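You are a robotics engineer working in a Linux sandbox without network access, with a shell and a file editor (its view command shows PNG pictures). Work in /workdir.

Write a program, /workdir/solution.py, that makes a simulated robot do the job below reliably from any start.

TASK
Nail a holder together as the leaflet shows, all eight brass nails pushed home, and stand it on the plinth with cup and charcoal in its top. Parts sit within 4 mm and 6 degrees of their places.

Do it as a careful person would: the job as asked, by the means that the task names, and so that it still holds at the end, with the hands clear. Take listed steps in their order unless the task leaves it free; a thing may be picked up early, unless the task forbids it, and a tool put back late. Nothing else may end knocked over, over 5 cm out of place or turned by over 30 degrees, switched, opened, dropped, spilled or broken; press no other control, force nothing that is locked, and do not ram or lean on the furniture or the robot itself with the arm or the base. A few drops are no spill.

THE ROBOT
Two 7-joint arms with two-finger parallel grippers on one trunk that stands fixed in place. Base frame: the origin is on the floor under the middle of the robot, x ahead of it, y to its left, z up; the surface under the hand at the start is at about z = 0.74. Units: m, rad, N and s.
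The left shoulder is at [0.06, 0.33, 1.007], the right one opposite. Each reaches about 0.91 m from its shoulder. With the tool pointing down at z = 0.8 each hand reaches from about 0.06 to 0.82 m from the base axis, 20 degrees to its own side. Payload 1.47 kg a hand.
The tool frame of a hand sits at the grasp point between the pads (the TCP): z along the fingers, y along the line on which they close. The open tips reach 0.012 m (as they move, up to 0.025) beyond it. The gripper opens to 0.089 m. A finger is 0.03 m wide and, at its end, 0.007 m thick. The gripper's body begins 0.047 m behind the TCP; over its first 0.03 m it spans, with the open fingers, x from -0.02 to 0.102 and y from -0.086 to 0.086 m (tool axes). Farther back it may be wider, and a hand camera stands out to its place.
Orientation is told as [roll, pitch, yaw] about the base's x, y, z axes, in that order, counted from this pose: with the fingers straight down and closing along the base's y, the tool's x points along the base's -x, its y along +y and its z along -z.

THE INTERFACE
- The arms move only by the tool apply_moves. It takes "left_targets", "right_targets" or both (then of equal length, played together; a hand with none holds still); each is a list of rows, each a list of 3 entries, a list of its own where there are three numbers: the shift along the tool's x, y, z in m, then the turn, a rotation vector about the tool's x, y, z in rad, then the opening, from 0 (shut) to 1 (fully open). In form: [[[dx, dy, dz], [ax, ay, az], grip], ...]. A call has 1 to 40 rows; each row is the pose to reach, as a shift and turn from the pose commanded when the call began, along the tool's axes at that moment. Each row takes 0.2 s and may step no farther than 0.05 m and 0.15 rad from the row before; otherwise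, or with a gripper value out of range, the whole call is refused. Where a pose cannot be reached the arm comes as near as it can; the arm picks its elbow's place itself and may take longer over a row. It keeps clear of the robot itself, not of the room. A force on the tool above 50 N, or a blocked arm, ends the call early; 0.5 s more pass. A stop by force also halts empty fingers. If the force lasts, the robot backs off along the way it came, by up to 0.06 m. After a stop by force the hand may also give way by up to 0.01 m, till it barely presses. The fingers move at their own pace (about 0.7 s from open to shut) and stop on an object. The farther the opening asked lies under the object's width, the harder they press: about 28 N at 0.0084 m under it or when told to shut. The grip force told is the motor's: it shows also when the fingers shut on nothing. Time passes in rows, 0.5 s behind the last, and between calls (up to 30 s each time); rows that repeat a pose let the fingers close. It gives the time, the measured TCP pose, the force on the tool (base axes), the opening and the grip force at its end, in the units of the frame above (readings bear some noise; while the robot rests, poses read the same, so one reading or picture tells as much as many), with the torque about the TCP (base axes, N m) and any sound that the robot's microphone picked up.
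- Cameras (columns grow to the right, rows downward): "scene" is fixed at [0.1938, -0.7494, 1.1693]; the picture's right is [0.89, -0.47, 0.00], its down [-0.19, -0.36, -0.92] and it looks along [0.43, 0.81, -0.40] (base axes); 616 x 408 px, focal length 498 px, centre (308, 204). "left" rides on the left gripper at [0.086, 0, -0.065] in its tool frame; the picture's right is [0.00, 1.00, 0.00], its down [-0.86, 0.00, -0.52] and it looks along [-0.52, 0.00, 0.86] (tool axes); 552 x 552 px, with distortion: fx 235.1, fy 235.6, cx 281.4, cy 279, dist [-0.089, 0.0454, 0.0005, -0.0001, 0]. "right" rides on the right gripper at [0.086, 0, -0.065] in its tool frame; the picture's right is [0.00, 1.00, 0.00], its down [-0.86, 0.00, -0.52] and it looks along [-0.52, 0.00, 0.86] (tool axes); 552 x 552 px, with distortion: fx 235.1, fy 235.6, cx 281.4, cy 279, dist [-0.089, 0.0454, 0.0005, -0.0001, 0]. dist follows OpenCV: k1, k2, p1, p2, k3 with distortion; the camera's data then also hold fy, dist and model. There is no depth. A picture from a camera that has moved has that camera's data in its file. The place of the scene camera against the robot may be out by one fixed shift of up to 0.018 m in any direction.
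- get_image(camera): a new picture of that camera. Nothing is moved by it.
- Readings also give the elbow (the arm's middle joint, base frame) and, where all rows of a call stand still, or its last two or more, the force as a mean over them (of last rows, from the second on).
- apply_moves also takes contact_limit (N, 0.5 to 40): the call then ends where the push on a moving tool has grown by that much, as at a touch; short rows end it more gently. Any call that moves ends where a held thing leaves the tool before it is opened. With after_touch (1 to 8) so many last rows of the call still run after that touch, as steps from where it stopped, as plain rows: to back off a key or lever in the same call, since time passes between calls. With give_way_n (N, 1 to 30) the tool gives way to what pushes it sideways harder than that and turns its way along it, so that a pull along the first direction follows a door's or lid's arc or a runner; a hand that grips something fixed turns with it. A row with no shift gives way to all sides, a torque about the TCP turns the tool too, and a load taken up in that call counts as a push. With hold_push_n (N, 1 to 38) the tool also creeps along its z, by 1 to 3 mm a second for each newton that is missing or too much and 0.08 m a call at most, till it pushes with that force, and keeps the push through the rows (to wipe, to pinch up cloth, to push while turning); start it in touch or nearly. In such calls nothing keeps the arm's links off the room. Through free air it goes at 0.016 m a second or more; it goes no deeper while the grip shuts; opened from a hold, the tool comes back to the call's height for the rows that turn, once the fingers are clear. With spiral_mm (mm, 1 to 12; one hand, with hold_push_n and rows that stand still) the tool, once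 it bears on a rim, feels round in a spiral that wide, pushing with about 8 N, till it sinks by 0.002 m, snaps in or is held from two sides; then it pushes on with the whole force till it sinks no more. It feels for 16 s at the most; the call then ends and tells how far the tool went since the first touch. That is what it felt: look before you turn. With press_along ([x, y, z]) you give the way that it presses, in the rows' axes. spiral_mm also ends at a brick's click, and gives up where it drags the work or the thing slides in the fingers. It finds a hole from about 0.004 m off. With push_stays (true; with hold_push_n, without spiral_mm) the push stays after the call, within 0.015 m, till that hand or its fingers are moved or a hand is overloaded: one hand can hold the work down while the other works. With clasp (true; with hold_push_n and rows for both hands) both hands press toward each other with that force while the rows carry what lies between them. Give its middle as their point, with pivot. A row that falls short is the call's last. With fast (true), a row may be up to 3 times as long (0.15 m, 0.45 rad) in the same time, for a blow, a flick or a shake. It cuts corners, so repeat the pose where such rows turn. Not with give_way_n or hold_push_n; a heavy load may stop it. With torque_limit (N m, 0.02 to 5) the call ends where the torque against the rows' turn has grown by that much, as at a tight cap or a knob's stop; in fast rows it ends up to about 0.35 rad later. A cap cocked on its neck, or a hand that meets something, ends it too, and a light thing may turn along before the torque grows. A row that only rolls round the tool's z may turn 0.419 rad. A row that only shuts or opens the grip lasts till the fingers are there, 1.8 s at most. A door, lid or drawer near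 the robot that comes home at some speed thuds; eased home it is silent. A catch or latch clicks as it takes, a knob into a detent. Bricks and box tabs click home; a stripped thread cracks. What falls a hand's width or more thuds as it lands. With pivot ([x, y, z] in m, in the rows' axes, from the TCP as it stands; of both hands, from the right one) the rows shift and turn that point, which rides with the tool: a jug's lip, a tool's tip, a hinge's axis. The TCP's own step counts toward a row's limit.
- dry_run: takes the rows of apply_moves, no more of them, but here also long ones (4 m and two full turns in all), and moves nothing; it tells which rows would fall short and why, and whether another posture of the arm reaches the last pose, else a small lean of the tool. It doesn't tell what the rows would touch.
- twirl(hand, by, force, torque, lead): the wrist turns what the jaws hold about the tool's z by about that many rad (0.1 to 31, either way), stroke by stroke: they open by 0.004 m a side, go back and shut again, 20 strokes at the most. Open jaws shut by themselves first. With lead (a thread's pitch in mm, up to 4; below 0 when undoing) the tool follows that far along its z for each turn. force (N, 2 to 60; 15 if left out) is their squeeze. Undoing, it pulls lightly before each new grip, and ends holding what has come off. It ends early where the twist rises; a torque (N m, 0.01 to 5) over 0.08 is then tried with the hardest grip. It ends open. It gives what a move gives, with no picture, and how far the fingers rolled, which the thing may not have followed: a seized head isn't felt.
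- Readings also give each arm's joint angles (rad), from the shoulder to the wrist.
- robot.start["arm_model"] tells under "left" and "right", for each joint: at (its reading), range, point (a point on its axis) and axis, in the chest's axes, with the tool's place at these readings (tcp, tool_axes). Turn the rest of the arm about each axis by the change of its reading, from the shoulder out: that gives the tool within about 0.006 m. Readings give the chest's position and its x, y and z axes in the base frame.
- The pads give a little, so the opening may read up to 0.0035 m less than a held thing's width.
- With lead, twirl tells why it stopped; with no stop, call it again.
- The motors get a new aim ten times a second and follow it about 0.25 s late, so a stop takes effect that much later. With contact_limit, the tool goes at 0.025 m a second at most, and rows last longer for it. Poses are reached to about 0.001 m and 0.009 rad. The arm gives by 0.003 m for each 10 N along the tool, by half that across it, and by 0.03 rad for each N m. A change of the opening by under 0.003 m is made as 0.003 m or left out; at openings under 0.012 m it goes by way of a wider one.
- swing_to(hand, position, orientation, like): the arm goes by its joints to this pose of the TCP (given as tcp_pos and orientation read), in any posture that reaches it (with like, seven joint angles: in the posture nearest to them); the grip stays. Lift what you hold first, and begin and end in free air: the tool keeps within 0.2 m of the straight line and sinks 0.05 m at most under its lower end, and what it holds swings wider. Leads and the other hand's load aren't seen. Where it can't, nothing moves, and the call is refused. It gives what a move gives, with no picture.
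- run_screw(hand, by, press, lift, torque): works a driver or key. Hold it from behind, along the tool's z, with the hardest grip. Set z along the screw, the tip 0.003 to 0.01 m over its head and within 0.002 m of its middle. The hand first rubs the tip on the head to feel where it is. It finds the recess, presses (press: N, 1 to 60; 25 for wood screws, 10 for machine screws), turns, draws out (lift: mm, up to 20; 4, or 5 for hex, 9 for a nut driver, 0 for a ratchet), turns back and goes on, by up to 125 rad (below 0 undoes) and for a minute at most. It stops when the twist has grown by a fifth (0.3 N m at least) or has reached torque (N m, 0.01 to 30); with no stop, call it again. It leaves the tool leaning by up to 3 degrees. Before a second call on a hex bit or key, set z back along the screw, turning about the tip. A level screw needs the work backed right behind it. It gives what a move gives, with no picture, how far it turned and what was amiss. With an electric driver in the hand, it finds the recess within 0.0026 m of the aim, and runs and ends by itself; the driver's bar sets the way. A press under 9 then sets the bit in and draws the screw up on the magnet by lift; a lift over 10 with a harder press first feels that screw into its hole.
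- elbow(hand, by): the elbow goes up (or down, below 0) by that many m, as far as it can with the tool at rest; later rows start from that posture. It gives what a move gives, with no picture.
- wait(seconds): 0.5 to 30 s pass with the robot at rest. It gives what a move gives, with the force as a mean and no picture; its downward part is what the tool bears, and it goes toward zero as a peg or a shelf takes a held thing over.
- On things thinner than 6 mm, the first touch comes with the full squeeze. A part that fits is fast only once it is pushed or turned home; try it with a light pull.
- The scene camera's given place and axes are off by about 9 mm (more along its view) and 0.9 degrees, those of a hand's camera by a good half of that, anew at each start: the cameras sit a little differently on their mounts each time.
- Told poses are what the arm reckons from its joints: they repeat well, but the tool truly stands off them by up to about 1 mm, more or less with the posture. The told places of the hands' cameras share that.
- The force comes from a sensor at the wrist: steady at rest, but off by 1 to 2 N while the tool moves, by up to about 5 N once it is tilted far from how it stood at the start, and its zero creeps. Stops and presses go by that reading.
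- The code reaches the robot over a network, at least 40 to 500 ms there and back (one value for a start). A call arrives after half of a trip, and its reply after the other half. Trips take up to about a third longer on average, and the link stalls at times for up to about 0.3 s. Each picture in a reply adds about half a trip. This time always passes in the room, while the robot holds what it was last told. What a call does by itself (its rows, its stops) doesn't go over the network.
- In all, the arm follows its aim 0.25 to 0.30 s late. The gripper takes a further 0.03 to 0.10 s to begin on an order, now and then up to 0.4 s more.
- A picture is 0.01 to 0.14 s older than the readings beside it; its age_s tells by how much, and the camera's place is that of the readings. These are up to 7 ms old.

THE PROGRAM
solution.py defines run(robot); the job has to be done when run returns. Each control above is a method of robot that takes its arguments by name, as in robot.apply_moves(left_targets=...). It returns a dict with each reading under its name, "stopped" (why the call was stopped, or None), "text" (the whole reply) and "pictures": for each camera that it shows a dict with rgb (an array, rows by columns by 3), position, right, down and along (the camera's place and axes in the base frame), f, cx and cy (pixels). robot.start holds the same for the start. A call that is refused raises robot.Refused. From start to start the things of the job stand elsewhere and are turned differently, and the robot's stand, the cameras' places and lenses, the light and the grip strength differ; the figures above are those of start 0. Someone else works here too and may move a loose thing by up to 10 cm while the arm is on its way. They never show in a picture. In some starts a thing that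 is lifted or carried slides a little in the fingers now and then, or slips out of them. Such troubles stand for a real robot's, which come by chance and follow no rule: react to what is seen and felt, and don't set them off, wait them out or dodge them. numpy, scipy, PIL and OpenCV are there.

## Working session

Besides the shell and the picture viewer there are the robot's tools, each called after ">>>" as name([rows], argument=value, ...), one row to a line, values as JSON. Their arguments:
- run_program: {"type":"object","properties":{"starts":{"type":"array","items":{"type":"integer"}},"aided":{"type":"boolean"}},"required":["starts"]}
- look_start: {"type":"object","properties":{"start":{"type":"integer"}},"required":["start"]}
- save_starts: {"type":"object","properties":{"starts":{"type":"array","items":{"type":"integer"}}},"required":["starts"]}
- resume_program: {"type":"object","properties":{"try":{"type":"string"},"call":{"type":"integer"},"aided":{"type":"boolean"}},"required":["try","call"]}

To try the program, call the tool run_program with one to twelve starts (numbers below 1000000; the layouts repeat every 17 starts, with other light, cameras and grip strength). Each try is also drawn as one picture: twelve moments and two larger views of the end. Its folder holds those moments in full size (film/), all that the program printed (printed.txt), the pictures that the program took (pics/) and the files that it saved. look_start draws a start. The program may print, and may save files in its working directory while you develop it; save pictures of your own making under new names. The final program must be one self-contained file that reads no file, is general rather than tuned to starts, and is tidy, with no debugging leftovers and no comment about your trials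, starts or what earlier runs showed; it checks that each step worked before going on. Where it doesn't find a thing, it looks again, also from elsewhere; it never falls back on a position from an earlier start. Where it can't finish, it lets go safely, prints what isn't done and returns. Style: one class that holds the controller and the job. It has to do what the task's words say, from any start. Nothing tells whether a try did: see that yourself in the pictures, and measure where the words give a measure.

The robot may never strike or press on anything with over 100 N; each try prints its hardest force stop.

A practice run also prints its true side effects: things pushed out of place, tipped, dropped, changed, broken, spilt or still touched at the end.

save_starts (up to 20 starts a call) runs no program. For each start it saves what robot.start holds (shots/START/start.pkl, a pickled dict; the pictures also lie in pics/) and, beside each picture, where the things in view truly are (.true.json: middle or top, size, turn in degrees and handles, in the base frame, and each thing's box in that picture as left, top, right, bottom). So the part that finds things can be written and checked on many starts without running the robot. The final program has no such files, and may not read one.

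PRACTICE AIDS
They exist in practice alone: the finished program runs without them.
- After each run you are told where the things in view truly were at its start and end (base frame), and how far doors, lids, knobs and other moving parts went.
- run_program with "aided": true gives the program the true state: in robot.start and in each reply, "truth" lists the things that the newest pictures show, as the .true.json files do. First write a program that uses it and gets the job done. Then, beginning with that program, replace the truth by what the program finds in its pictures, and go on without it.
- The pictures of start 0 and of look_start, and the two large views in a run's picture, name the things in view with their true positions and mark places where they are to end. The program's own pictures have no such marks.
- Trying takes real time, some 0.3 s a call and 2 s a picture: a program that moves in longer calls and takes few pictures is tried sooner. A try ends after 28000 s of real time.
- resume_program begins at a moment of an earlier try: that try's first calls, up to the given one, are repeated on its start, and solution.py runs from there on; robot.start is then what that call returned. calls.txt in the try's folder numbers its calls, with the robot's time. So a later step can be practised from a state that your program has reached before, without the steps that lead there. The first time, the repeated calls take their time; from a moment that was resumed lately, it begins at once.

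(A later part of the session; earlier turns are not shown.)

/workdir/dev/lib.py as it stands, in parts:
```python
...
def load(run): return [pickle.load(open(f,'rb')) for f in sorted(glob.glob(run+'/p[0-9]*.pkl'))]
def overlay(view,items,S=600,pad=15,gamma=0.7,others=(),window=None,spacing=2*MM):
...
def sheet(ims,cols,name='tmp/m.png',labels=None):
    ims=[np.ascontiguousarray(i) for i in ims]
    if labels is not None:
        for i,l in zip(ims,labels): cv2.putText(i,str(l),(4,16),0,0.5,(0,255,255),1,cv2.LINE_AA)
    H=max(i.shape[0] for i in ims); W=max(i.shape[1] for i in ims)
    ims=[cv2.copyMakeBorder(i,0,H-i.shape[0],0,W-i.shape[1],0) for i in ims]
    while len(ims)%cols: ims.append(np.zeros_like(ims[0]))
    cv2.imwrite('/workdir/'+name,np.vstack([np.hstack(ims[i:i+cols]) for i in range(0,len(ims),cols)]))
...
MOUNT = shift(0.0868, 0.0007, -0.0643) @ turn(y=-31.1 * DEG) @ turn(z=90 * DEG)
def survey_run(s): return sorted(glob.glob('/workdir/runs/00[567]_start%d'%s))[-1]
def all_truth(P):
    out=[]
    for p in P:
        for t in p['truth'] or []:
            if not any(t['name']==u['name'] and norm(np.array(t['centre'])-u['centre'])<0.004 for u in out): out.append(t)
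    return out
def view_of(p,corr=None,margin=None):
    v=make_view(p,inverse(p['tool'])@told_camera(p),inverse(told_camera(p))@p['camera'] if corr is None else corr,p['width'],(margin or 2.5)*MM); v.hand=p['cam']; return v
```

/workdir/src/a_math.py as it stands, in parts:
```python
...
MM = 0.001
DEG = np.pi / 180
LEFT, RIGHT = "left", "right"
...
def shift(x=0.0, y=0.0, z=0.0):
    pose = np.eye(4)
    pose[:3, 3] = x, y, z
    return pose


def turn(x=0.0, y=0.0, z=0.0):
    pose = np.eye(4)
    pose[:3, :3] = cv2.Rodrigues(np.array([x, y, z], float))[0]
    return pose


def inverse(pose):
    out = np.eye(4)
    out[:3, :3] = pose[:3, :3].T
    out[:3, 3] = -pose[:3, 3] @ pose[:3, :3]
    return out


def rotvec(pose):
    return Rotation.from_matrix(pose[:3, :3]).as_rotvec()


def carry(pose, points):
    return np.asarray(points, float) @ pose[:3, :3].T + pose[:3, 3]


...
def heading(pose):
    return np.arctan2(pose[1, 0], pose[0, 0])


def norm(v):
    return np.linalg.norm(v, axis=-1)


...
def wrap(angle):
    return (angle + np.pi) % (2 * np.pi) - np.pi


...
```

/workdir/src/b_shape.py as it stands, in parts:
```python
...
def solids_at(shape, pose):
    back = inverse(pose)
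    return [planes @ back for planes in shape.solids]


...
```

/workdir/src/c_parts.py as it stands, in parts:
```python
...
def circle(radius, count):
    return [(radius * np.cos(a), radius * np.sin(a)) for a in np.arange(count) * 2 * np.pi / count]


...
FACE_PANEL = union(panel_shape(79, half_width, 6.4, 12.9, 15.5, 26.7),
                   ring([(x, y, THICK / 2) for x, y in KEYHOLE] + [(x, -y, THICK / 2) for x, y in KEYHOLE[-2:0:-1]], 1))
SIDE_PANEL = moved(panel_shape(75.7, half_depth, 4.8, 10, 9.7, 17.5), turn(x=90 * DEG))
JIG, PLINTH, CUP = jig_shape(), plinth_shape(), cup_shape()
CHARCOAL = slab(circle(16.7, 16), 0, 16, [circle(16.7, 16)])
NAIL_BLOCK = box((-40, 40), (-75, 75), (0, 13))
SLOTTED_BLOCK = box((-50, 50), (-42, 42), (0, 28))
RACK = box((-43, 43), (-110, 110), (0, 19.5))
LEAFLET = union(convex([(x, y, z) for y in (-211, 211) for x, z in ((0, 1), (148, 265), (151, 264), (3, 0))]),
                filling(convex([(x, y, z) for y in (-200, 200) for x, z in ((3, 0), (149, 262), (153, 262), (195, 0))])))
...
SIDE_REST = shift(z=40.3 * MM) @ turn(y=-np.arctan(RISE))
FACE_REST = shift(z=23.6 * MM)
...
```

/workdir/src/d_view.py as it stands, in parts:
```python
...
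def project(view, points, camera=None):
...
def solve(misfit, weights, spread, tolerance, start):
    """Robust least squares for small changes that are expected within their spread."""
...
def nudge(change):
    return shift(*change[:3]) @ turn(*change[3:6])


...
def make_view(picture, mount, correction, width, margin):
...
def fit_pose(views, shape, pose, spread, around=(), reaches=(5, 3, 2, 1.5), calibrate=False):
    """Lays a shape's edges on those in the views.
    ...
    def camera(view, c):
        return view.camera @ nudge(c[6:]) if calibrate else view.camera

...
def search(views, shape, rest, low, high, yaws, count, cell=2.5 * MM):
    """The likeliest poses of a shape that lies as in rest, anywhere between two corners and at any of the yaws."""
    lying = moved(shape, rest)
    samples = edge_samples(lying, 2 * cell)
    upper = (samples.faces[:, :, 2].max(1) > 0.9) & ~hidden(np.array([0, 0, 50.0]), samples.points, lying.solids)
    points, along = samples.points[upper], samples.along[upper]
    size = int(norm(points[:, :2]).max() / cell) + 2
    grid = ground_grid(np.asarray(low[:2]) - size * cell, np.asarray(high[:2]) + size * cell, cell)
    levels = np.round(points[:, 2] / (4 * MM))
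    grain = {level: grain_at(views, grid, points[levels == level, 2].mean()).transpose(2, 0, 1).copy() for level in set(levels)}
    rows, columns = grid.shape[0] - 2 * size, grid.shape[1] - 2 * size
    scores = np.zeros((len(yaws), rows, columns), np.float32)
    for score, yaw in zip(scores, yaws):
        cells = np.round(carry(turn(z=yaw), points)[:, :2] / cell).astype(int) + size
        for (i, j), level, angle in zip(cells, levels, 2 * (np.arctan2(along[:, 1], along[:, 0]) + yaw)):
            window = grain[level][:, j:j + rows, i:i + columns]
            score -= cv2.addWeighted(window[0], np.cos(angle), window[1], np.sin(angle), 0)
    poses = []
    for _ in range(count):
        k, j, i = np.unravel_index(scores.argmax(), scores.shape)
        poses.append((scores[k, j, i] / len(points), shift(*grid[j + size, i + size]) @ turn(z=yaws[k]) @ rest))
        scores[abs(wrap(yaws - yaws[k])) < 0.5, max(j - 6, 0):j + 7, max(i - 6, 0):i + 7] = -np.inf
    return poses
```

```bash
cd /workdir && cat > dev/t_cal.py <<'EOF'
exec(open('dev/lib.py').read())
out={}
for s in range(17):
    P=load(survey_run(s)); t0=time.time()
    J=P[0]['things']['jig']
    V=[view_of(p,np.eye(4),8) for p in P]
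    res={}
    for hand,idx in ((LEFT,[3,4,5,6]),(RIGHT,[2,9,10,11])):
        Jh,a,c=fit_pose([V[i] for i in idx],JIG,J,[0.02,0.02,0.01,0.001,0.001,0.05],reaches=(14,10,7,5,3,2,1.5),calibrate=True)
        res[hand]=(Jh,c)
        print(s,hand[0],round(a,2),(Jh[:3,3]/MM).round(1),(rotvec(Jh)/DEG).round(2),'corr',(c[:3,3]/MM).round(1),(rotvec(c)/DEG).round(2),round(time.time()-t0,1))
    out[s]=res
pickle.dump(out,open('tmp/cal.pkl','wb'))
EOF
python3 dev/t_cal.py
```

```text
0 l 0.78 [582.4 118.8 740. ] [-0.02  0.04 -0.21] corr [ 3.5 -2.  -0.8] [-0.15  0.4  -0.15] 1.0
0 r 0.75 [582.6 119.9 739.2] [0.02 0.01 0.06] corr [-0.1 -2.2 -1.8] [-0.05  0.32  0.33] 1.4
1 l 0.29 [579.1 173.7 738.1] [-0.02  0.    1.88] corr [0.3 1.4 7.4] [ 1.05 -0.59 -1.37] 1.0
1 r 0.76 [583.1 170.  738.5] [ 0.03  0.01 -0.04] corr [-1.9 -2.7 -1.9] [ 0.03 -0.39 -0.18] 1.4
2 l 0.61 [532.2 170.2 742.1] [ 0.07  0.03 -0.61] corr [-0.   0.4  5.7] [-0.32  0.26  0.58] 1.0
2 r 0.47 [531.9 165.2 739.3] [ 0.03 -0.01 -0.11] corr [5.5 0.2 0. ] [-0.71  0.27 -0.33] 1.4
3 l 0.78 [633.9  70.9 738.9] [ 0.01 -0.   -0.04] corr [-0.9  3.7  1. ] [ 0.05 -0.48  0.51] 1.0
3 r 0.8 [632.1  70.1 743.4] [ 0.   -0.    0.28] corr [-0.4  1.8  5.8] [ 0.28  0.58 -0.65] 1.4
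4 l 0.72 [483.5  20.6 736.4] [-0.    0.02  0.73] corr [-4.7 -1.5  9.1] [ 0.08  0.53 -0.42] 1.0
4 r 0.8 [483.6  20.3 738.8] [ 0.04 -0.01 -0.03] corr [-1.5 -0.4 -0.3] [ 0.23 -0.08  0.44] 1.5
5 l 0.78 [483.2 120.4 737.5] [0.   0.04 0.09] corr [ 1.2 -3.6 -0.2] [-0.2   0.02 -0.94] 1.0
5 r 0.49 [487.1 115.7 743.2] [-0.02 -0.   -1.24] corr [1.6 5.6 4.1] [ 0.35 -0.62  1.46] 1.4
6 l 0.79 [432.9  70.2 739.8] [-0.05  0.06  0.1 ] corr [-1.7 -1.1  0.7] [-0.36  0.11  0.29] 1.0
6 r 0.78 [434.2  69.9 740.2] [ 0.02 -0.   -0.06] corr [-5.3  2.2  0.5] [ 0.06 -0.12  0.46] 1.4
7 l 0.37 [480.9  14.1 753.4] [ 0.   -0.02 -0.56] corr [  3.2   4.4 -17.2] [-0.86 -0.05  0.26] 1.0
7 r 0.57 [484.4  19.9 737.9] [-0.01 -0.   -0.05] corr [-2.3  4.2  2. ] [1.4  0.64 0.08] 1.4
8 l 0.7 [582.6 220.2 739.1] [ 0.01  0.04 -0.11] corr [-4.2  2.3 -4.5] [ 0.12 -0.07 -0.19] 1.1
8 r 0.79 [583.8 219.3 737.3] [ 0.02  0.01 -0.13] corr [ 0.5  0.4 -0.9] [0.29 0.2  0.34] 1.5
9 l 0.34 [530.2  73.3 712.8] [ 0.03 -0.01  3.64] corr [-4.6 -9.4 21.2] [-0.12  0.91 -2.58] 1.0
9 r 0.44 [530.6  69.7 744.4] [0.02 0.01 1.12] corr [1.7 1.5 2.2] [-0.16 -0.11  0.14] 1.4
10 l 0.72 [583.4  20.8 738.6] [0.03 0.02 0.26] corr [-2.2  1.4 -0.9] [ 0.2  -0.11  0.02] 1.0
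10 r 0.74 [583.3  20.7 740.4] [0.05 0.   0.04] corr [-2.2 -1.6  3.3] [ 0.22 -0.22 -0.36] 1.4
11 l 0.74 [582.6 119.7 740.5] [-0.02  0.03 -0.07] corr [ 3.6 -1.8  0.2] [ 0.07 -0.11  0.14] 1.0
11 r 0.68 [583.6 119.5 738. ] [ 0.04  0.01 -0.08] corr [-6.1 -1.4 -1.2] [-0.46  0.47  0.34] 1.4
12 l 0.7 [733.4 170.9 739.3] [-0.02  0.02  0.19] corr [2.6 1.3 6.4] [ 0.07 -0.6   0.58] 0.9
12 r 0.51 [731.4 171.1 739.9] [0.03 0.01 0.45] corr [-2.1 -5.2 -1.9] [-0.84 -0.35  0.11] 1.4
13 l 0.74 [583.1 219.7 739.4] [0.   0.02 0.01] corr [-0.4  2.3 -2.5] [-0.31 -0.17 -0.37] 1.0
13 r 0.76 [582.6 220.6 747.8] [0.03 0.   0.04] corr [-0.6  1.3  3.5] [-0.48  0.12  0.48] 1.3
14 l 0.76 [633.1  20.3 740.1] [-0.02  0.02  0.1 ] corr [  3.5   3.4 -10.9] [ 0.02  0.1  -0.11] 1.0
14 r 0.41 [632.   16.2 728.4] [-0.01 -0.    0.05] corr [ 2.1 -1.  15.7] [ 0.64  0.34 -0.41] 1.4
15 l 0.68 [633.8  69.9 736.5] [0.01 0.   0.12] corr [ -2.   -3.2 -13.1] [0.05 0.08 0.39] 1.0
15 r 0.29 [628.1  73.3 728.1] [-0.   -0.01  3.3 ] corr [ 2.3 -2.8 10.7] [-0.79  0.9   0.16] 1.4
16 l 0.31 [629.5  73.4 730.7] [-0.   -0.01  4.11] corr [-2.2 -0.9  4.6] [-0.45  0.61 -2.82] 1.0
16 r 0.73 [633.4  70.4 738.4] [ 0.04 -0.   -0.08] corr [-0.6  3.7  0.5] [-0.08 -0.36  0.41] 1.4
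```

```bash
cd /workdir && cat >> src/d_view.py <<'EOF'


def jig_in(view, guess, far, yaws):
    """The jig's pose as one view shows it, and how well it agrees."""
    found = [hit for up in np.arange(-12, 13, 6) * MM
             for hit in search([view], JIG, shift(z=guess[2, 3] + up), guess[:3, 3] - far, guess[:3, 3] + far,
                               heading(guess) + yaws, 1, 3 * MM)]
    fits = [fit_pose([view], JIG, pose, [0.02] * 3 + [0.03] * 3, reaches=(7, 5, 4, 3, 2, 1.5))[:2]
            for _, pose in sorted(found, key=lambda hit: -hit[0])[:3]]
    return max(fits, key=lambda fit: fit[1])


def calibrated(views, jig):
    """From one hand's views at several yaws: the jig's pose, their agreement, and how the camera sits off its told pose."""
    fits = [(view,) + jig_in(view, jig, 0.027, np.arange(-2, 3) * DEG) for view in views]
    fits = [(view.told, inverse(view.camera) @ pose) for view, pose, agreement in fits if agreement > 0.8 * max(f[2] for f in fits)]
    corners = JIG.corners[::8]

    def misfit(c):
        return np.ravel([carry(told @ nudge(c[6:]) @ seen, corners) - carry(jig @ nudge(c), corners) for told, seen in fits]) / MM

    change = np.zeros(12)
    for tolerance in (20, 2):
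        change = solve(misfit, 0.1, np.r_[0.02, 0.02, 1e-6, 1e-6, 1e-6, 0.03, [5 * MM] * 3, [0.01] * 3], tolerance, change)
    for view in views:
        view.camera = view.told @ nudge(change[6:])
    jig, agreement, more = fit_pose(views, JIG, jig @ nudge(change), [0.01, 0.01, 0, 0, 0, 0.02], calibrate=True)
    return jig, agreement, nudge(change[6:]) @ more
EOF
cat > dev/t_cal.py <<'EOF'
exec(open('dev/lib.py').read())
out={}
for s in range(17):
    P=load(survey_run(s)); t0=time.time()
    J=P[0]['things']['jig']
    V=[view_of(p,np.eye(4),8) for p in P]
    res={}
    for hand,idx in ((LEFT,[3,4,5,6]),(RIGHT,[2,9,10,11])):
        J,a,c=calibrated([V[i] for i in idx],J)
        res[hand]=(J,c)
        print(s,hand[0],round(a,2),(J[:3,3]/MM).round(1),(rotvec(J)/DEG).round(2)[2],'corr',(c[:3,3]/MM).round(1),(rotvec(c)/DEG).round(2),round(time.time()-t0,1))
    out[s]=res
pickle.dump(out,open('tmp/cal.pkl','wb'))
EOF
python3 dev/t_cal.py
```

```text
0 l 0.78 [582.5 118.8 740. ] -0.21 corr [ 3.5 -2.  -0.8] [-0.15  0.39 -0.16] 3.8
0 r 0.75 [582.6 119.9 740. ] 0.06 corr [-0.2 -1.7 -2.5] [-0.06  0.33  0.34] 6.4
1 l 0.79 [583.3 170.  740. ] 0.03 corr [-4.   1.  14.8] [ 0.01 -0.46 -0.2 ] 3.6
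1 r 0.76 [583.2 169.9 740. ] -0.05 corr [-1.9 -1.9 -3.2] [ 0.03 -0.4  -0.17] 6.2
2 l 0.69 [532.5 170.9 740. ] -0.03 corr [-1.1  0.4  8. ] [-0.16  0.56  0.07] 3.7
2 r 0.75 [533.7 170.2 740. ] 0.04 corr [ 2.6  7.  -0. ] [-0.27  0.33 -0.62] 6.3
3 l 0.78 [633.8  70.9 740. ] -0.07 corr [-0.8  4.3  0. ] [ 0.07 -0.51  0.54] 3.6
3 r 0.79 [632.6  69.9 740. ] 0.1 corr [-0.3  0.2  8.7] [ 0.3   0.57 -0.5 ] 6.5
4 l 0.7 [483.2  20.6 740. ] 0.57 corr [-4.3  0.4  6.1] [ 0.12  0.45 -0.3 ] 3.8
4 r 0.79 [483.6  20.3 740. ] -0.04 corr [-1.5  0.3 -1.3] [ 0.23 -0.08  0.45] 6.6
5 l 0.77 [482.9 120.5 740. ] 0.11 corr [ 1.4 -2.2 -2.3] [-0.17 -0.   -0.96] 3.8
5 r 0.72 [482.7 120.7 740. ] 0.09 corr [-1.1  5.4  8.3] [ 0.03 -0.3   0.27] 6.5
6 l 0.78 [432.9  70.2 740. ] 0.09 corr [-1.6 -1.   0.5] [-0.37  0.1   0.29] 3.9
6 r 0.78 [434.2  69.9 740. ] -0.06 corr [-5.3  2.1  0.7] [ 0.06 -0.12  0.47] 6.5
7 l 0.78 [483.2  20.  740. ] 0.1 corr [ 7.9  3.1 -5.6] [-0.14  0.16 -0.12] 3.7
7 r 0.8 [484.   20.1 740. ] -0.04 corr [-1.  -1.5  4.3] [0.15 0.44 0.  ] 6.3
8 l 0.7 [582.5 220.2 740. ] -0.1 corr [-4.2  2.8 -5.2] [ 0.14 -0.08 -0.2 ] 3.7
8 r 0.79 [583.8 219.3 740. ] -0.14 corr [ 0.5  1.7 -3.2] [0.29 0.21 0.35] 6.4
9 l 0.78 [533.4  70.4 740. ] 0.02 corr [ 0.3  8.7 -0.3] [ 0.1 -0.2  0.1] 3.6
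9 r 0.7 [533.6  70.4 740. ] 0.0 corr [-1.6 -0.2  5.6] [-0.2   0.24  0.45] 6.3
10 l 0.72 [583.5  20.7 740. ] 0.25 corr [-2.2  2.2 -2.1] [ 0.21 -0.11  0.04] 3.7
10 r 0.74 [583.3  20.6 740. ] 0.03 corr [-2.2 -1.8  3.6] [ 0.23 -0.21 -0.34] 6.3
11 l 0.74 [582.7 119.7 740. ] -0.06 corr [ 3.6 -2.1  0.6] [ 0.06 -0.12  0.12] 3.7
11 r 0.68 [583.5 119.6 740. ] -0.07 corr [-6.4 -0.4 -2.9] [-0.47  0.52  0.35] 6.2
12 l 0.7 [733.3 170.9 740. ] 0.18 corr [2.6 1.7 5.9] [ 0.08 -0.61  0.59] 3.4
12 r 0.76 [733.  169.5 740. ] 0.09 corr [-3.7 -2.5 -5.9] [-0.14 -0.3   0.25] 6.1
13 l 0.74 [583.  219.7 740. ] 0.02 corr [-0.4  2.6 -3. ] [-0.3  -0.18 -0.38] 3.5
13 r 0.76 [582.6 220.6 740. ] 0.05 corr [-0.6 -2.8 10.2] [-0.49  0.13  0.48] 6.0
14 l 0.76 [633.1  20.3 740. ] 0.11 corr [  3.6   3.4 -10.9] [ 0.02  0.09 -0.11] 3.5
14 r 0.76 [632.7  18.8 740. ] 0.04 corr [-1.4  2.6 10.3] [-0.19  0.74 -0.68] 6.0
15 l 0.67 [633.5  69.9 740. ] 0.02 corr [ -1.8  -1.4 -16.2] [0.07 0.03 0.48] 3.6
15 r 0.72 [633.3  70.4 740. ] 0.04 corr [ 3.  10.4  8.3] [-0.44  0.55 -0.04] 6.3
16 l 0.75 [634.7  70.3 740. ] 0.31 corr [-3.7  9.9  1.4] [ 0.09  0.58 -0.16] 3.5
16 r 0.73 [633.2  70.4 740. ] 0.0 corr [-0.6  4.5 -0.9] [-0.08 -0.35  0.34] 6.2
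```

```bash
cd /workdir && sed -i 's/for up in np.arange(-12, 13, 6) \* MM/for up in np.arange(-18, 19, 6) * MM/; s/jig_in(view, jig, 0.027,/jig_in(view, jig, 0.036,/; s/0.03, \[5 \* MM\] \* 3, \[0.01\] \* 3\], tolerance/0.03, [8 * MM] * 3, [0.01] * 3], tolerance/' src/d_view.py && cat >> dev/lib.py <<'EOF'
def survey(s):
    P=load(survey_run(s)); C=pickle.load(open('/workdir/tmp/cal.pkl','rb'))[s]
    return [view_of(p,C[p['cam']][1]) for p in P],C[LEFT][0],all_truth(P)
def true_things(T,J):
    o=[('jig',JIG,J)]
    for t in T:
        c=t['centre']; B=shift(c[0],c[1],0.74); y=t['yaw']*DEG; n=t['name']
        if n=='small plinth': o.append(('plinth',PLINTH,B@turn(z=y+np.pi/2)))
        if n=='tin cup': o.append(('cup',CUP,B@turn(z=y+np.pi/2)))
        if n=='charcoal tablet': o.append(('charcoal',CHARCOAL,B))
        if n=='nail block': o.append(('nail block',NAIL_BLOCK,B@turn(z=y+np.pi/2)))
        if n=='slotted block': o.append(('slotted',SLOTTED_BLOCK,B@turn(z=y)))
        if n=='panel rest': o.append(('rack',RACK,B@turn(z=y+np.pi/2)))
        if n=='leaflet': o.append(('leaflet',LEAFLET,B@turn(z=y+np.pi/2)@shift(-0.0975)))
        if n=='drilled side panel': o.append(('side',SIDE_PANEL,B@turn(z=y+np.pi)@SIDE_REST))
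        if n=='drilled keyhole panel': o.append(('face',FACE_PANEL,B@turn(z=y+np.pi)@FACE_REST))
    return o
EOF
cat > dev/t_map.py <<'EOF'
exec(open('dev/lib.py').read())
ims=[]
for s in range(17):
    V,J,T=survey(s); O=true_things(T,J)
    if not any(o[0]=='leaflet' for o in O):
        import json
        for f in glob.glob('shots/%d/pics/*.true.json'%s):
            d=json.load(open(f)); d=d if isinstance(d,list) else d.get('things',d)
            O+=[o for o in true_things(d,J) if o[0]=='leaflet']
    im=np.full((330,620,3),255,np.uint8)
    def px(p): 
        q=(np.asarray(p)[...,:2]-J[:2,3]); return np.stack([300-q[...,1]*560,180-q[...,0]*560],-1).astype(int)
    for n,sh,p in O:
        C=px(carry(p,sh.corners))
        for a,b in sh.edges: cv2.line(im,tuple(C[a]),tuple(C[b]),(90,90,90),1)
    for t in T:
        if t['name']=='brass dome nail':
            c=np.array(t['centre']); d=np.array([np.cos(t['yaw']*DEG),np.sin(t['yaw']*DEG),0])*0.011
            cv2.circle(im,tuple(px(c)),5,(0,0,255),1)
    for y in (-.33,.33): cv2.circle(im,tuple(px([0.06,y])),int(.715*560),(0,160,0) if y>0 else (255,0,0),1)
    ims.append(im)
sheet(ims,3,labels=range(17))
EOF
python3 dev/t_map.py
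```

```text
Traceback (most recent call last):
  File "/workdir/dev/t_map.py", line 4, in <module>
    V,J,T=survey(s); O=true_things(T,J)
                       ~~~~~~~~~~~^^^^^
  File "<string>", line 67, in true_things
KeyError: 'yaw'
```

View /workdir/tmp/m.png

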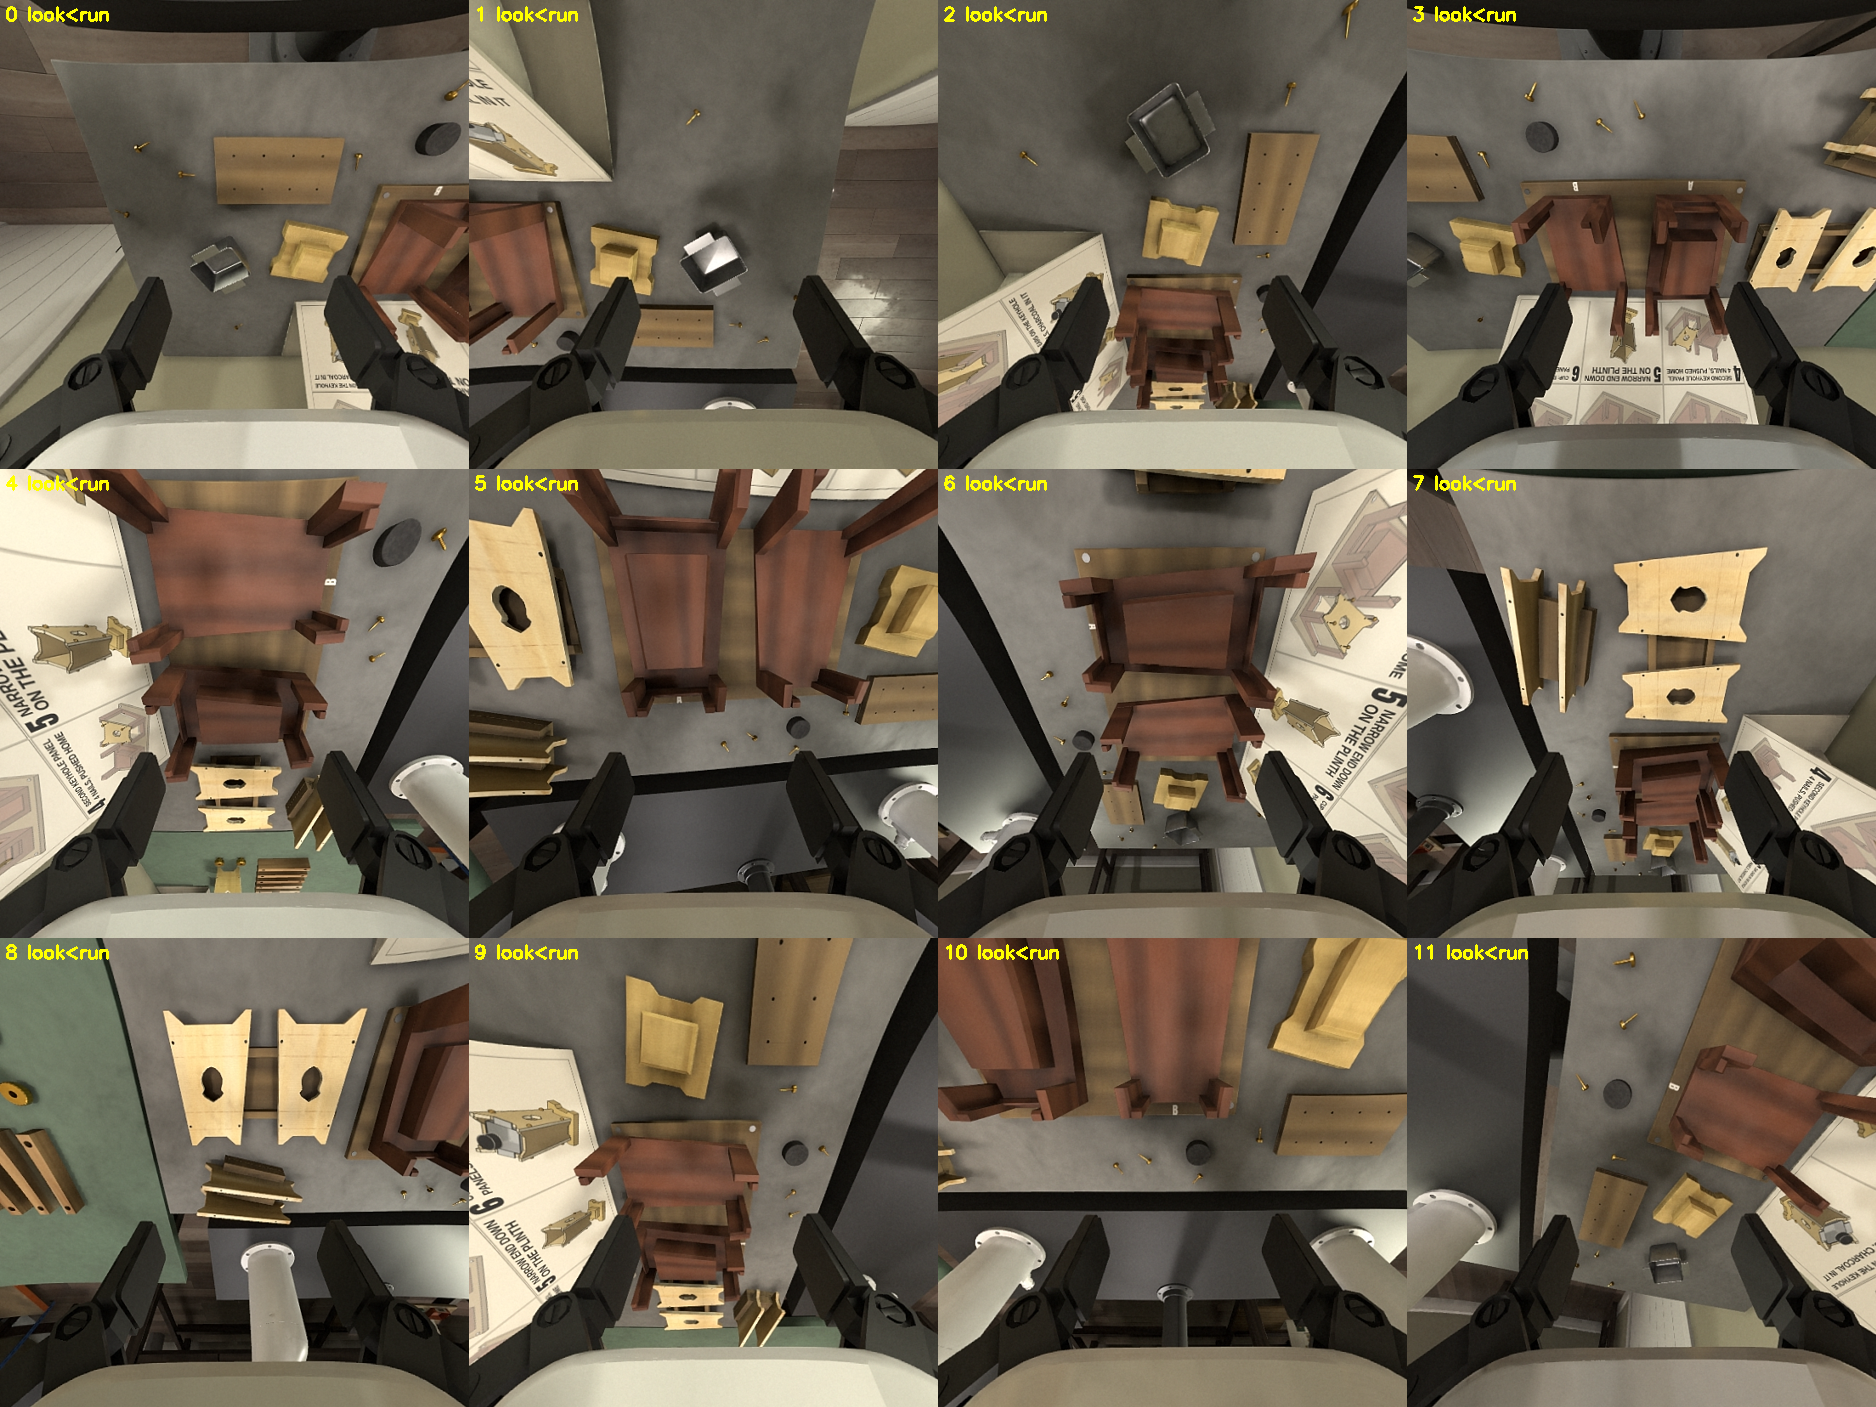

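```bash
cd /workdir && sed -i "s/y=t\['yaw'\]\*DEG; n=/y=t.get('yaw',0)*DEG; n=/" dev/lib.py && python3 dev/t_map.py; echo rc $?
```

```text
rc 0
```

View /workdir/tmp/m.png

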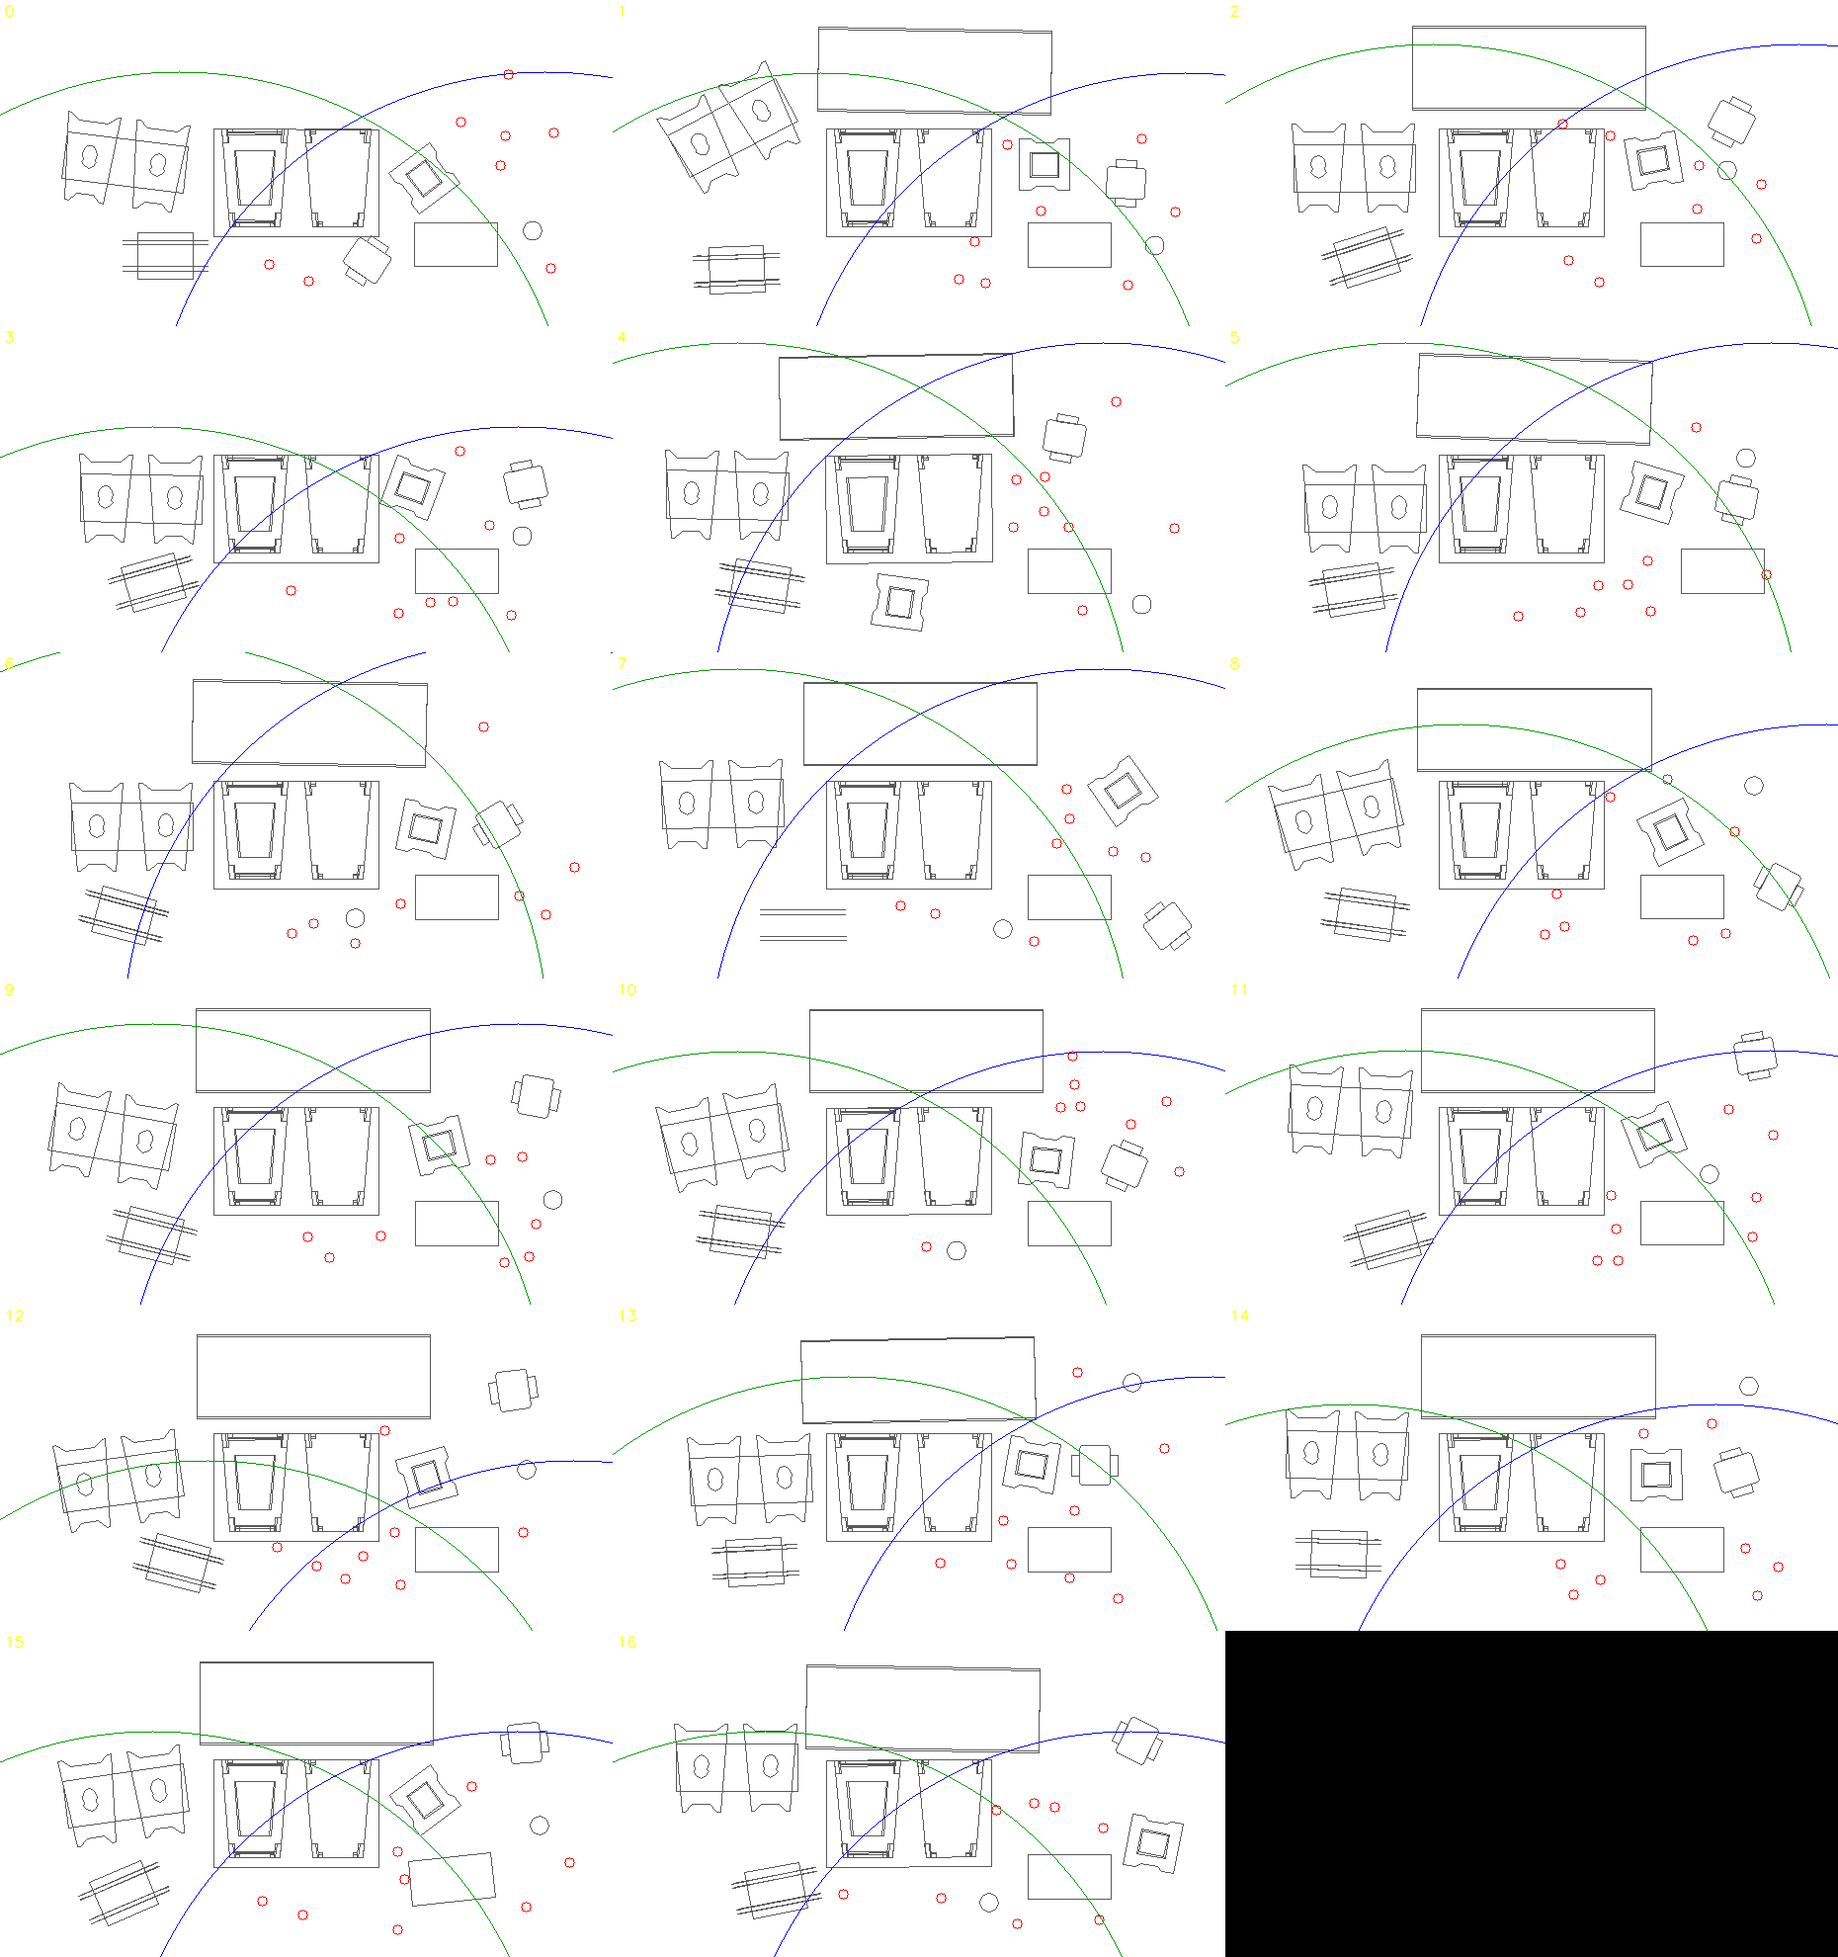

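```bash
cd /workdir && python3 - <<'EOF'
s=open('src/d_view.py').read()
s=s.replace("upper = (samples.faces[:, :, 2].max(1) > 0.9) &","upper = (samples.faces[:, :, 2].max(1) > 0.45) &")
s=s.replace("levels = np.round(points[:, 2] / (4 * MM))","levels = np.round(points[:, 2] / (1.6 * cell))")
open('src/d_view.py','w').write(s)
EOF
cat > dev/t_find.py <<'EOF'
exec(open('dev/lib.py').read())
LYING=[0.01,0.01,0.001,0.002,0.002,0.1]
for s in map(int,sys.argv[1:]):
    V,J,T=survey(s); O=true_things(T,J); known=[(JIG,J)]
    c=J[:2,3]; line='%d'%s
    for name,shape,rest,lo,hi,yaws,n,cell in [('leaflet',LEAFLET,np.eye(4),(0.05,-0.15),(0.25,0.15),np.arange(-10,11,2),1,5),
        ('face',FACE_PANEL,FACE_REST,(-0.3,0.1),(0.3,0.55),np.arange(0,360,4),2,2.5),('side',SIDE_PANEL,SIDE_REST,(-0.3,0.1),(0.3,0.55),np.arange(0,360,3),2,2.5),
        ('nail block',NAIL_BLOCK,np.eye(4),(-0.3,-0.6),(0.3,0.2),np.arange(0,180,4),1,2.5),
        ('plinth',PLINTH,np.eye(4),(-0.3,-0.6),(0.3,0.2),np.arange(0,180,5),1,2.5),('cup',CUP,np.eye(4),(-0.3,-0.6),(0.3,0.2),np.arange(0,180,5),1,2.5),('charcoal',CHARCOAL,np.eye(4),(-0.3,-0.6),(0.3,0.2),np.zeros(1),1,2)]:
        t0=time.time(); around=sum((solids_at(a,b) for a,b in known),[])
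        hits=search(V,shape,shift(z=0.74)@rest,c+lo,c+hi,yaws*DEG,6*n,cell*MM); t1=time.time()
        fits=sorted([fit_pose(V,shape,p,LYING,around,reaches=(4,2,1.5))[:2]+(sc,k) for k,(sc,p) in enumerate(hits)],key=lambda f:-f[1])
        tr=[o[2] for o in O if o[0]==name]
        def err(p):
            if not tr: return 0,0
            t=min(tr,key=lambda t:norm(t[:2,3]-p[:2,3])); a=wrap(heading(p)-heading(t))
            if name in('plinth','cup','nail block'): a=wrap(2*a)/2
            if name=='charcoal': a=0
            return norm(t[:2,3]-p[:2,3])/MM,a/DEG
        good=[f for f in fits if err(f[0])[0]<6 and abs(err(f[0])[1])<5]; bad=[f for f in fits if not any(f is g for g in good)]
        print(s,name,' '.join('%.2f(%.2f #%d e%.1f %.1f)'%(f[1],f[2],f[3],*err(f[0])) for f in good[:n]),'| bad',' '.join('%.2f(%.2f e%.0f %.0f)'%(f[1],f[2],*err(f[0])) for f in bad[:1]),'t %.1f %.1f'%(t1-t0,time.time()-t1))
        known+=[(shape,f[0]) for f in good[:n]]
EOF
(python3 dev/t_find.py 0 1 2 > tmp/a.txt & python3 dev/t_find.py 4 7 12 > tmp/b.txt; wait; cat tmp/a.txt tmp/b.txt)
```

```text
0 leaflet 0.59(0.20 #0 e0.0 0.0) | bad  t 2.2 0.5
0 face 0.87(0.93 #0 e1.3 -0.1) 0.83(0.91 #1 e1.2 0.0) | bad 0.52(0.41 e13 0) t 0.4 0.8
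0 side 0.71(0.89 #0 e0.8 -0.5) 0.67(0.77 #7 e0.8 -0.5) | bad 0.51(0.80 e16 -1) t 1.4 0.9
0 nail block 0.79(0.65 #1 e1.3 -0.1) | bad 0.53(0.49 e19 -0) t 0.5 0.6
0 plinth 0.35(0.47 #1 e0.7 -0.4) | bad 0.75(0.76 e1 90) t 1.1 0.9
0 cup  | bad 0.70(0.76 e2 89) t 0.4 0.7
0 charcoal 0.72(0.70 #0 e1.9 0.0) | bad 0.48(0.39 e256 0) t 0.3 0.3
1 leaflet 0.74(0.27 #0 e2.3 0.2) | bad 0.42(0.18 e41 0) t 1.5 0.5
1 face 0.89(0.92 #0 e0.9 0.4) 0.89(0.86 #1 e0.6 0.3) | bad 0.54(0.56 e2 -170) t 0.4 0.8
1 side 0.74(0.88 #0 e0.3 -0.1) 0.73(0.83 #1 e0.3 -0.1) | bad 0.55(0.82 e3 -174) t 1.4 0.8
1 nail block 0.89(0.81 #0 e0.3 0.0) | bad 0.60(0.44 e14 0) t 0.4 0.6
1 plinth 0.38(0.41 #2 e3.6 -4.2) | bad 0.81(0.77 e0 90) t 0.9 0.7
1 cup  | bad 0.70(0.62 e0 90) t 0.3 0.5
1 charcoal 0.73(0.72 #0 e1.2 0.0) | bad 0.72(0.37 e290 0) t 0.3 0.3
2 leaflet 0.71(0.19 #0 e1.0 0.2) | bad 0.50(0.09 e143 0) t 1.7 0.7
2 face 0.79(0.94 #0 e0.7 -0.4) 0.76(0.91 #1 e1.0 -0.3) | bad 0.41(0.39 e12 -0) t 0.6 1.2
2 side 0.72(0.87 #0 e0.4 -0.3) 0.67(0.82 #1 e0.7 -0.1) | bad 0.56(0.81 e16 -0) t 1.9 0.7
2 nail block 0.80(0.66 #1 e0.2 0.1) | bad 0.49(0.42 e16 0) t 0.7 0.7
2 plinth 0.39(0.53 #1 e0.5 -0.3) | bad 0.73(0.76 e0 90) t 1.4 1.0
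2 cup  | bad 0.69(0.60 e1 -90) t 0.3 0.5
2 charcoal 0.64(0.72 #0 e0.2 0.0) | bad 0.66(0.42 e172 0) t 0.3 0.3
4 leaflet 0.55(0.19 #0 e0.0 0.0) | bad  t 1.8 0.5
4 face 0.79(0.92 #0 e1.1 0.6) 0.75(0.91 #1 e0.1 0.6) | bad 0.49(0.47 e13 1) t 0.4 0.7
4 side 0.56(0.84 #1 e1.2 0.1) 0.49(0.87 #0 e1.0 -0.1) | bad 0.44(0.81 e15 -0) t 1.4 0.8
4 nail block 0.68(0.78 #0 e0.3 -0.0) | bad 0.30(0.50 e507 1) t 0.4 0.5
4 plinth 0.35(0.54 #1 e0.8 0.4) | bad 0.66(0.52 e1 -89) t 1.0 0.8
4 cup  | bad 0.67(0.61 e1 90) t 0.3 0.5
4 charcoal 0.54(0.59 #0 e0.5 0.0) | bad 0.54(0.39 e403 0) t 0.3 0.3
7 leaflet 0.68(0.21 #0 e0.0 0.0) | bad  t 1.8 0.6
7 face 0.85(0.90 #1 e0.1 -0.0) 0.80(0.92 #0 e0.4 0.0) | bad 0.55(0.60 e3 171) t 0.4 0.8
7 side 0.73(0.82 #1 e0.6 0.4) 0.70(0.83 #0 e0.1 0.5) | bad 0.57(0.76 e9 1) t 1.6 1.1
7 nail block 0.87(0.83 #0 e0.5 0.0) | bad 0.57(0.48 e18 0) t 0.5 0.5
7 plinth 0.41(0.46 #1 e1.2 -0.6) | bad 0.79(0.70 e1 89) t 1.1 0.8
7 cup  | bad 0.78(0.62 e1 89) t 0.5 0.6
7 charcoal 0.75(0.77 #0 e0.9 0.0) | bad 0.68(0.42 e296 0) t 0.4 0.4
12 leaflet 0.54(0.20 #0 e4.6 0.1) | bad 0.40(0.13 e74 0) t 2.1 0.5
12 face 0.84(0.94 #0 e0.7 0.2) 0.76(0.93 #1 e0.9 0.3) | bad 0.50(0.46 e16 0) t 0.4 1.5
12 side 0.71(0.86 #0 e0.5 0.2) 0.67(0.84 #1 e0.8 0.3) | bad 0.55(0.74 e19 0) t 1.9 0.9
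12 nail block 0.79(0.81 #0 e0.7 -0.1) | bad 0.78(0.44 e375 85) t 0.7 0.5
12 plinth 0.38(0.49 #1 e0.5 0.2) | bad 0.75(0.75 e1 -90) t 1.0 0.8
12 cup  | bad 0.66(0.68 e1 -90) t 0.3 0.5
12 charcoal 0.69(0.66 #0 e1.2 0.0) | bad 0.58(0.37 e217 0) t 0.3 0.3
```

```bash
cd /workdir && sed -i "s/('plinth',PLINTH,B@turn(z=y+np.pi\/2))/('plinth',PLINTH,B@turn(z=y))/; s/('cup',CUP,B@turn(z=y+np.pi\/2))/('cup',CUP,B@turn(z=y))/" dev/lib.py && python3 - <<'EOF'
exec(open('dev/lib.py').read())
ims=[];lab=[]
for run in ('runs/003_start0','runs/004_start0','runs/002_start1'):
    P=load(run)
    for i,p in enumerate(P):
        if p['cam']=='scene': continue
        v=make_view(p,MOUNT,np.eye(4),0.088,0.002)
        for t in p.get('truth') or []:
            if t['name']=='brass dome nail':
                d=norm(np.array(t['centre'])-v.camera[:3,3])
                if d<0.17:
                    uv=project(v,np.array(t['centre'])); ims.append(overlay(v,[],300,gamma=0.8,window=(*uv,40))); lab.append('%s %d d%.0f t%s'%(run[5:8],i,d*1000,t.get('tilt')))
print(len(ims)); sheet(ims[:24],6,labels=lab)
EOF
```

```text
2
```

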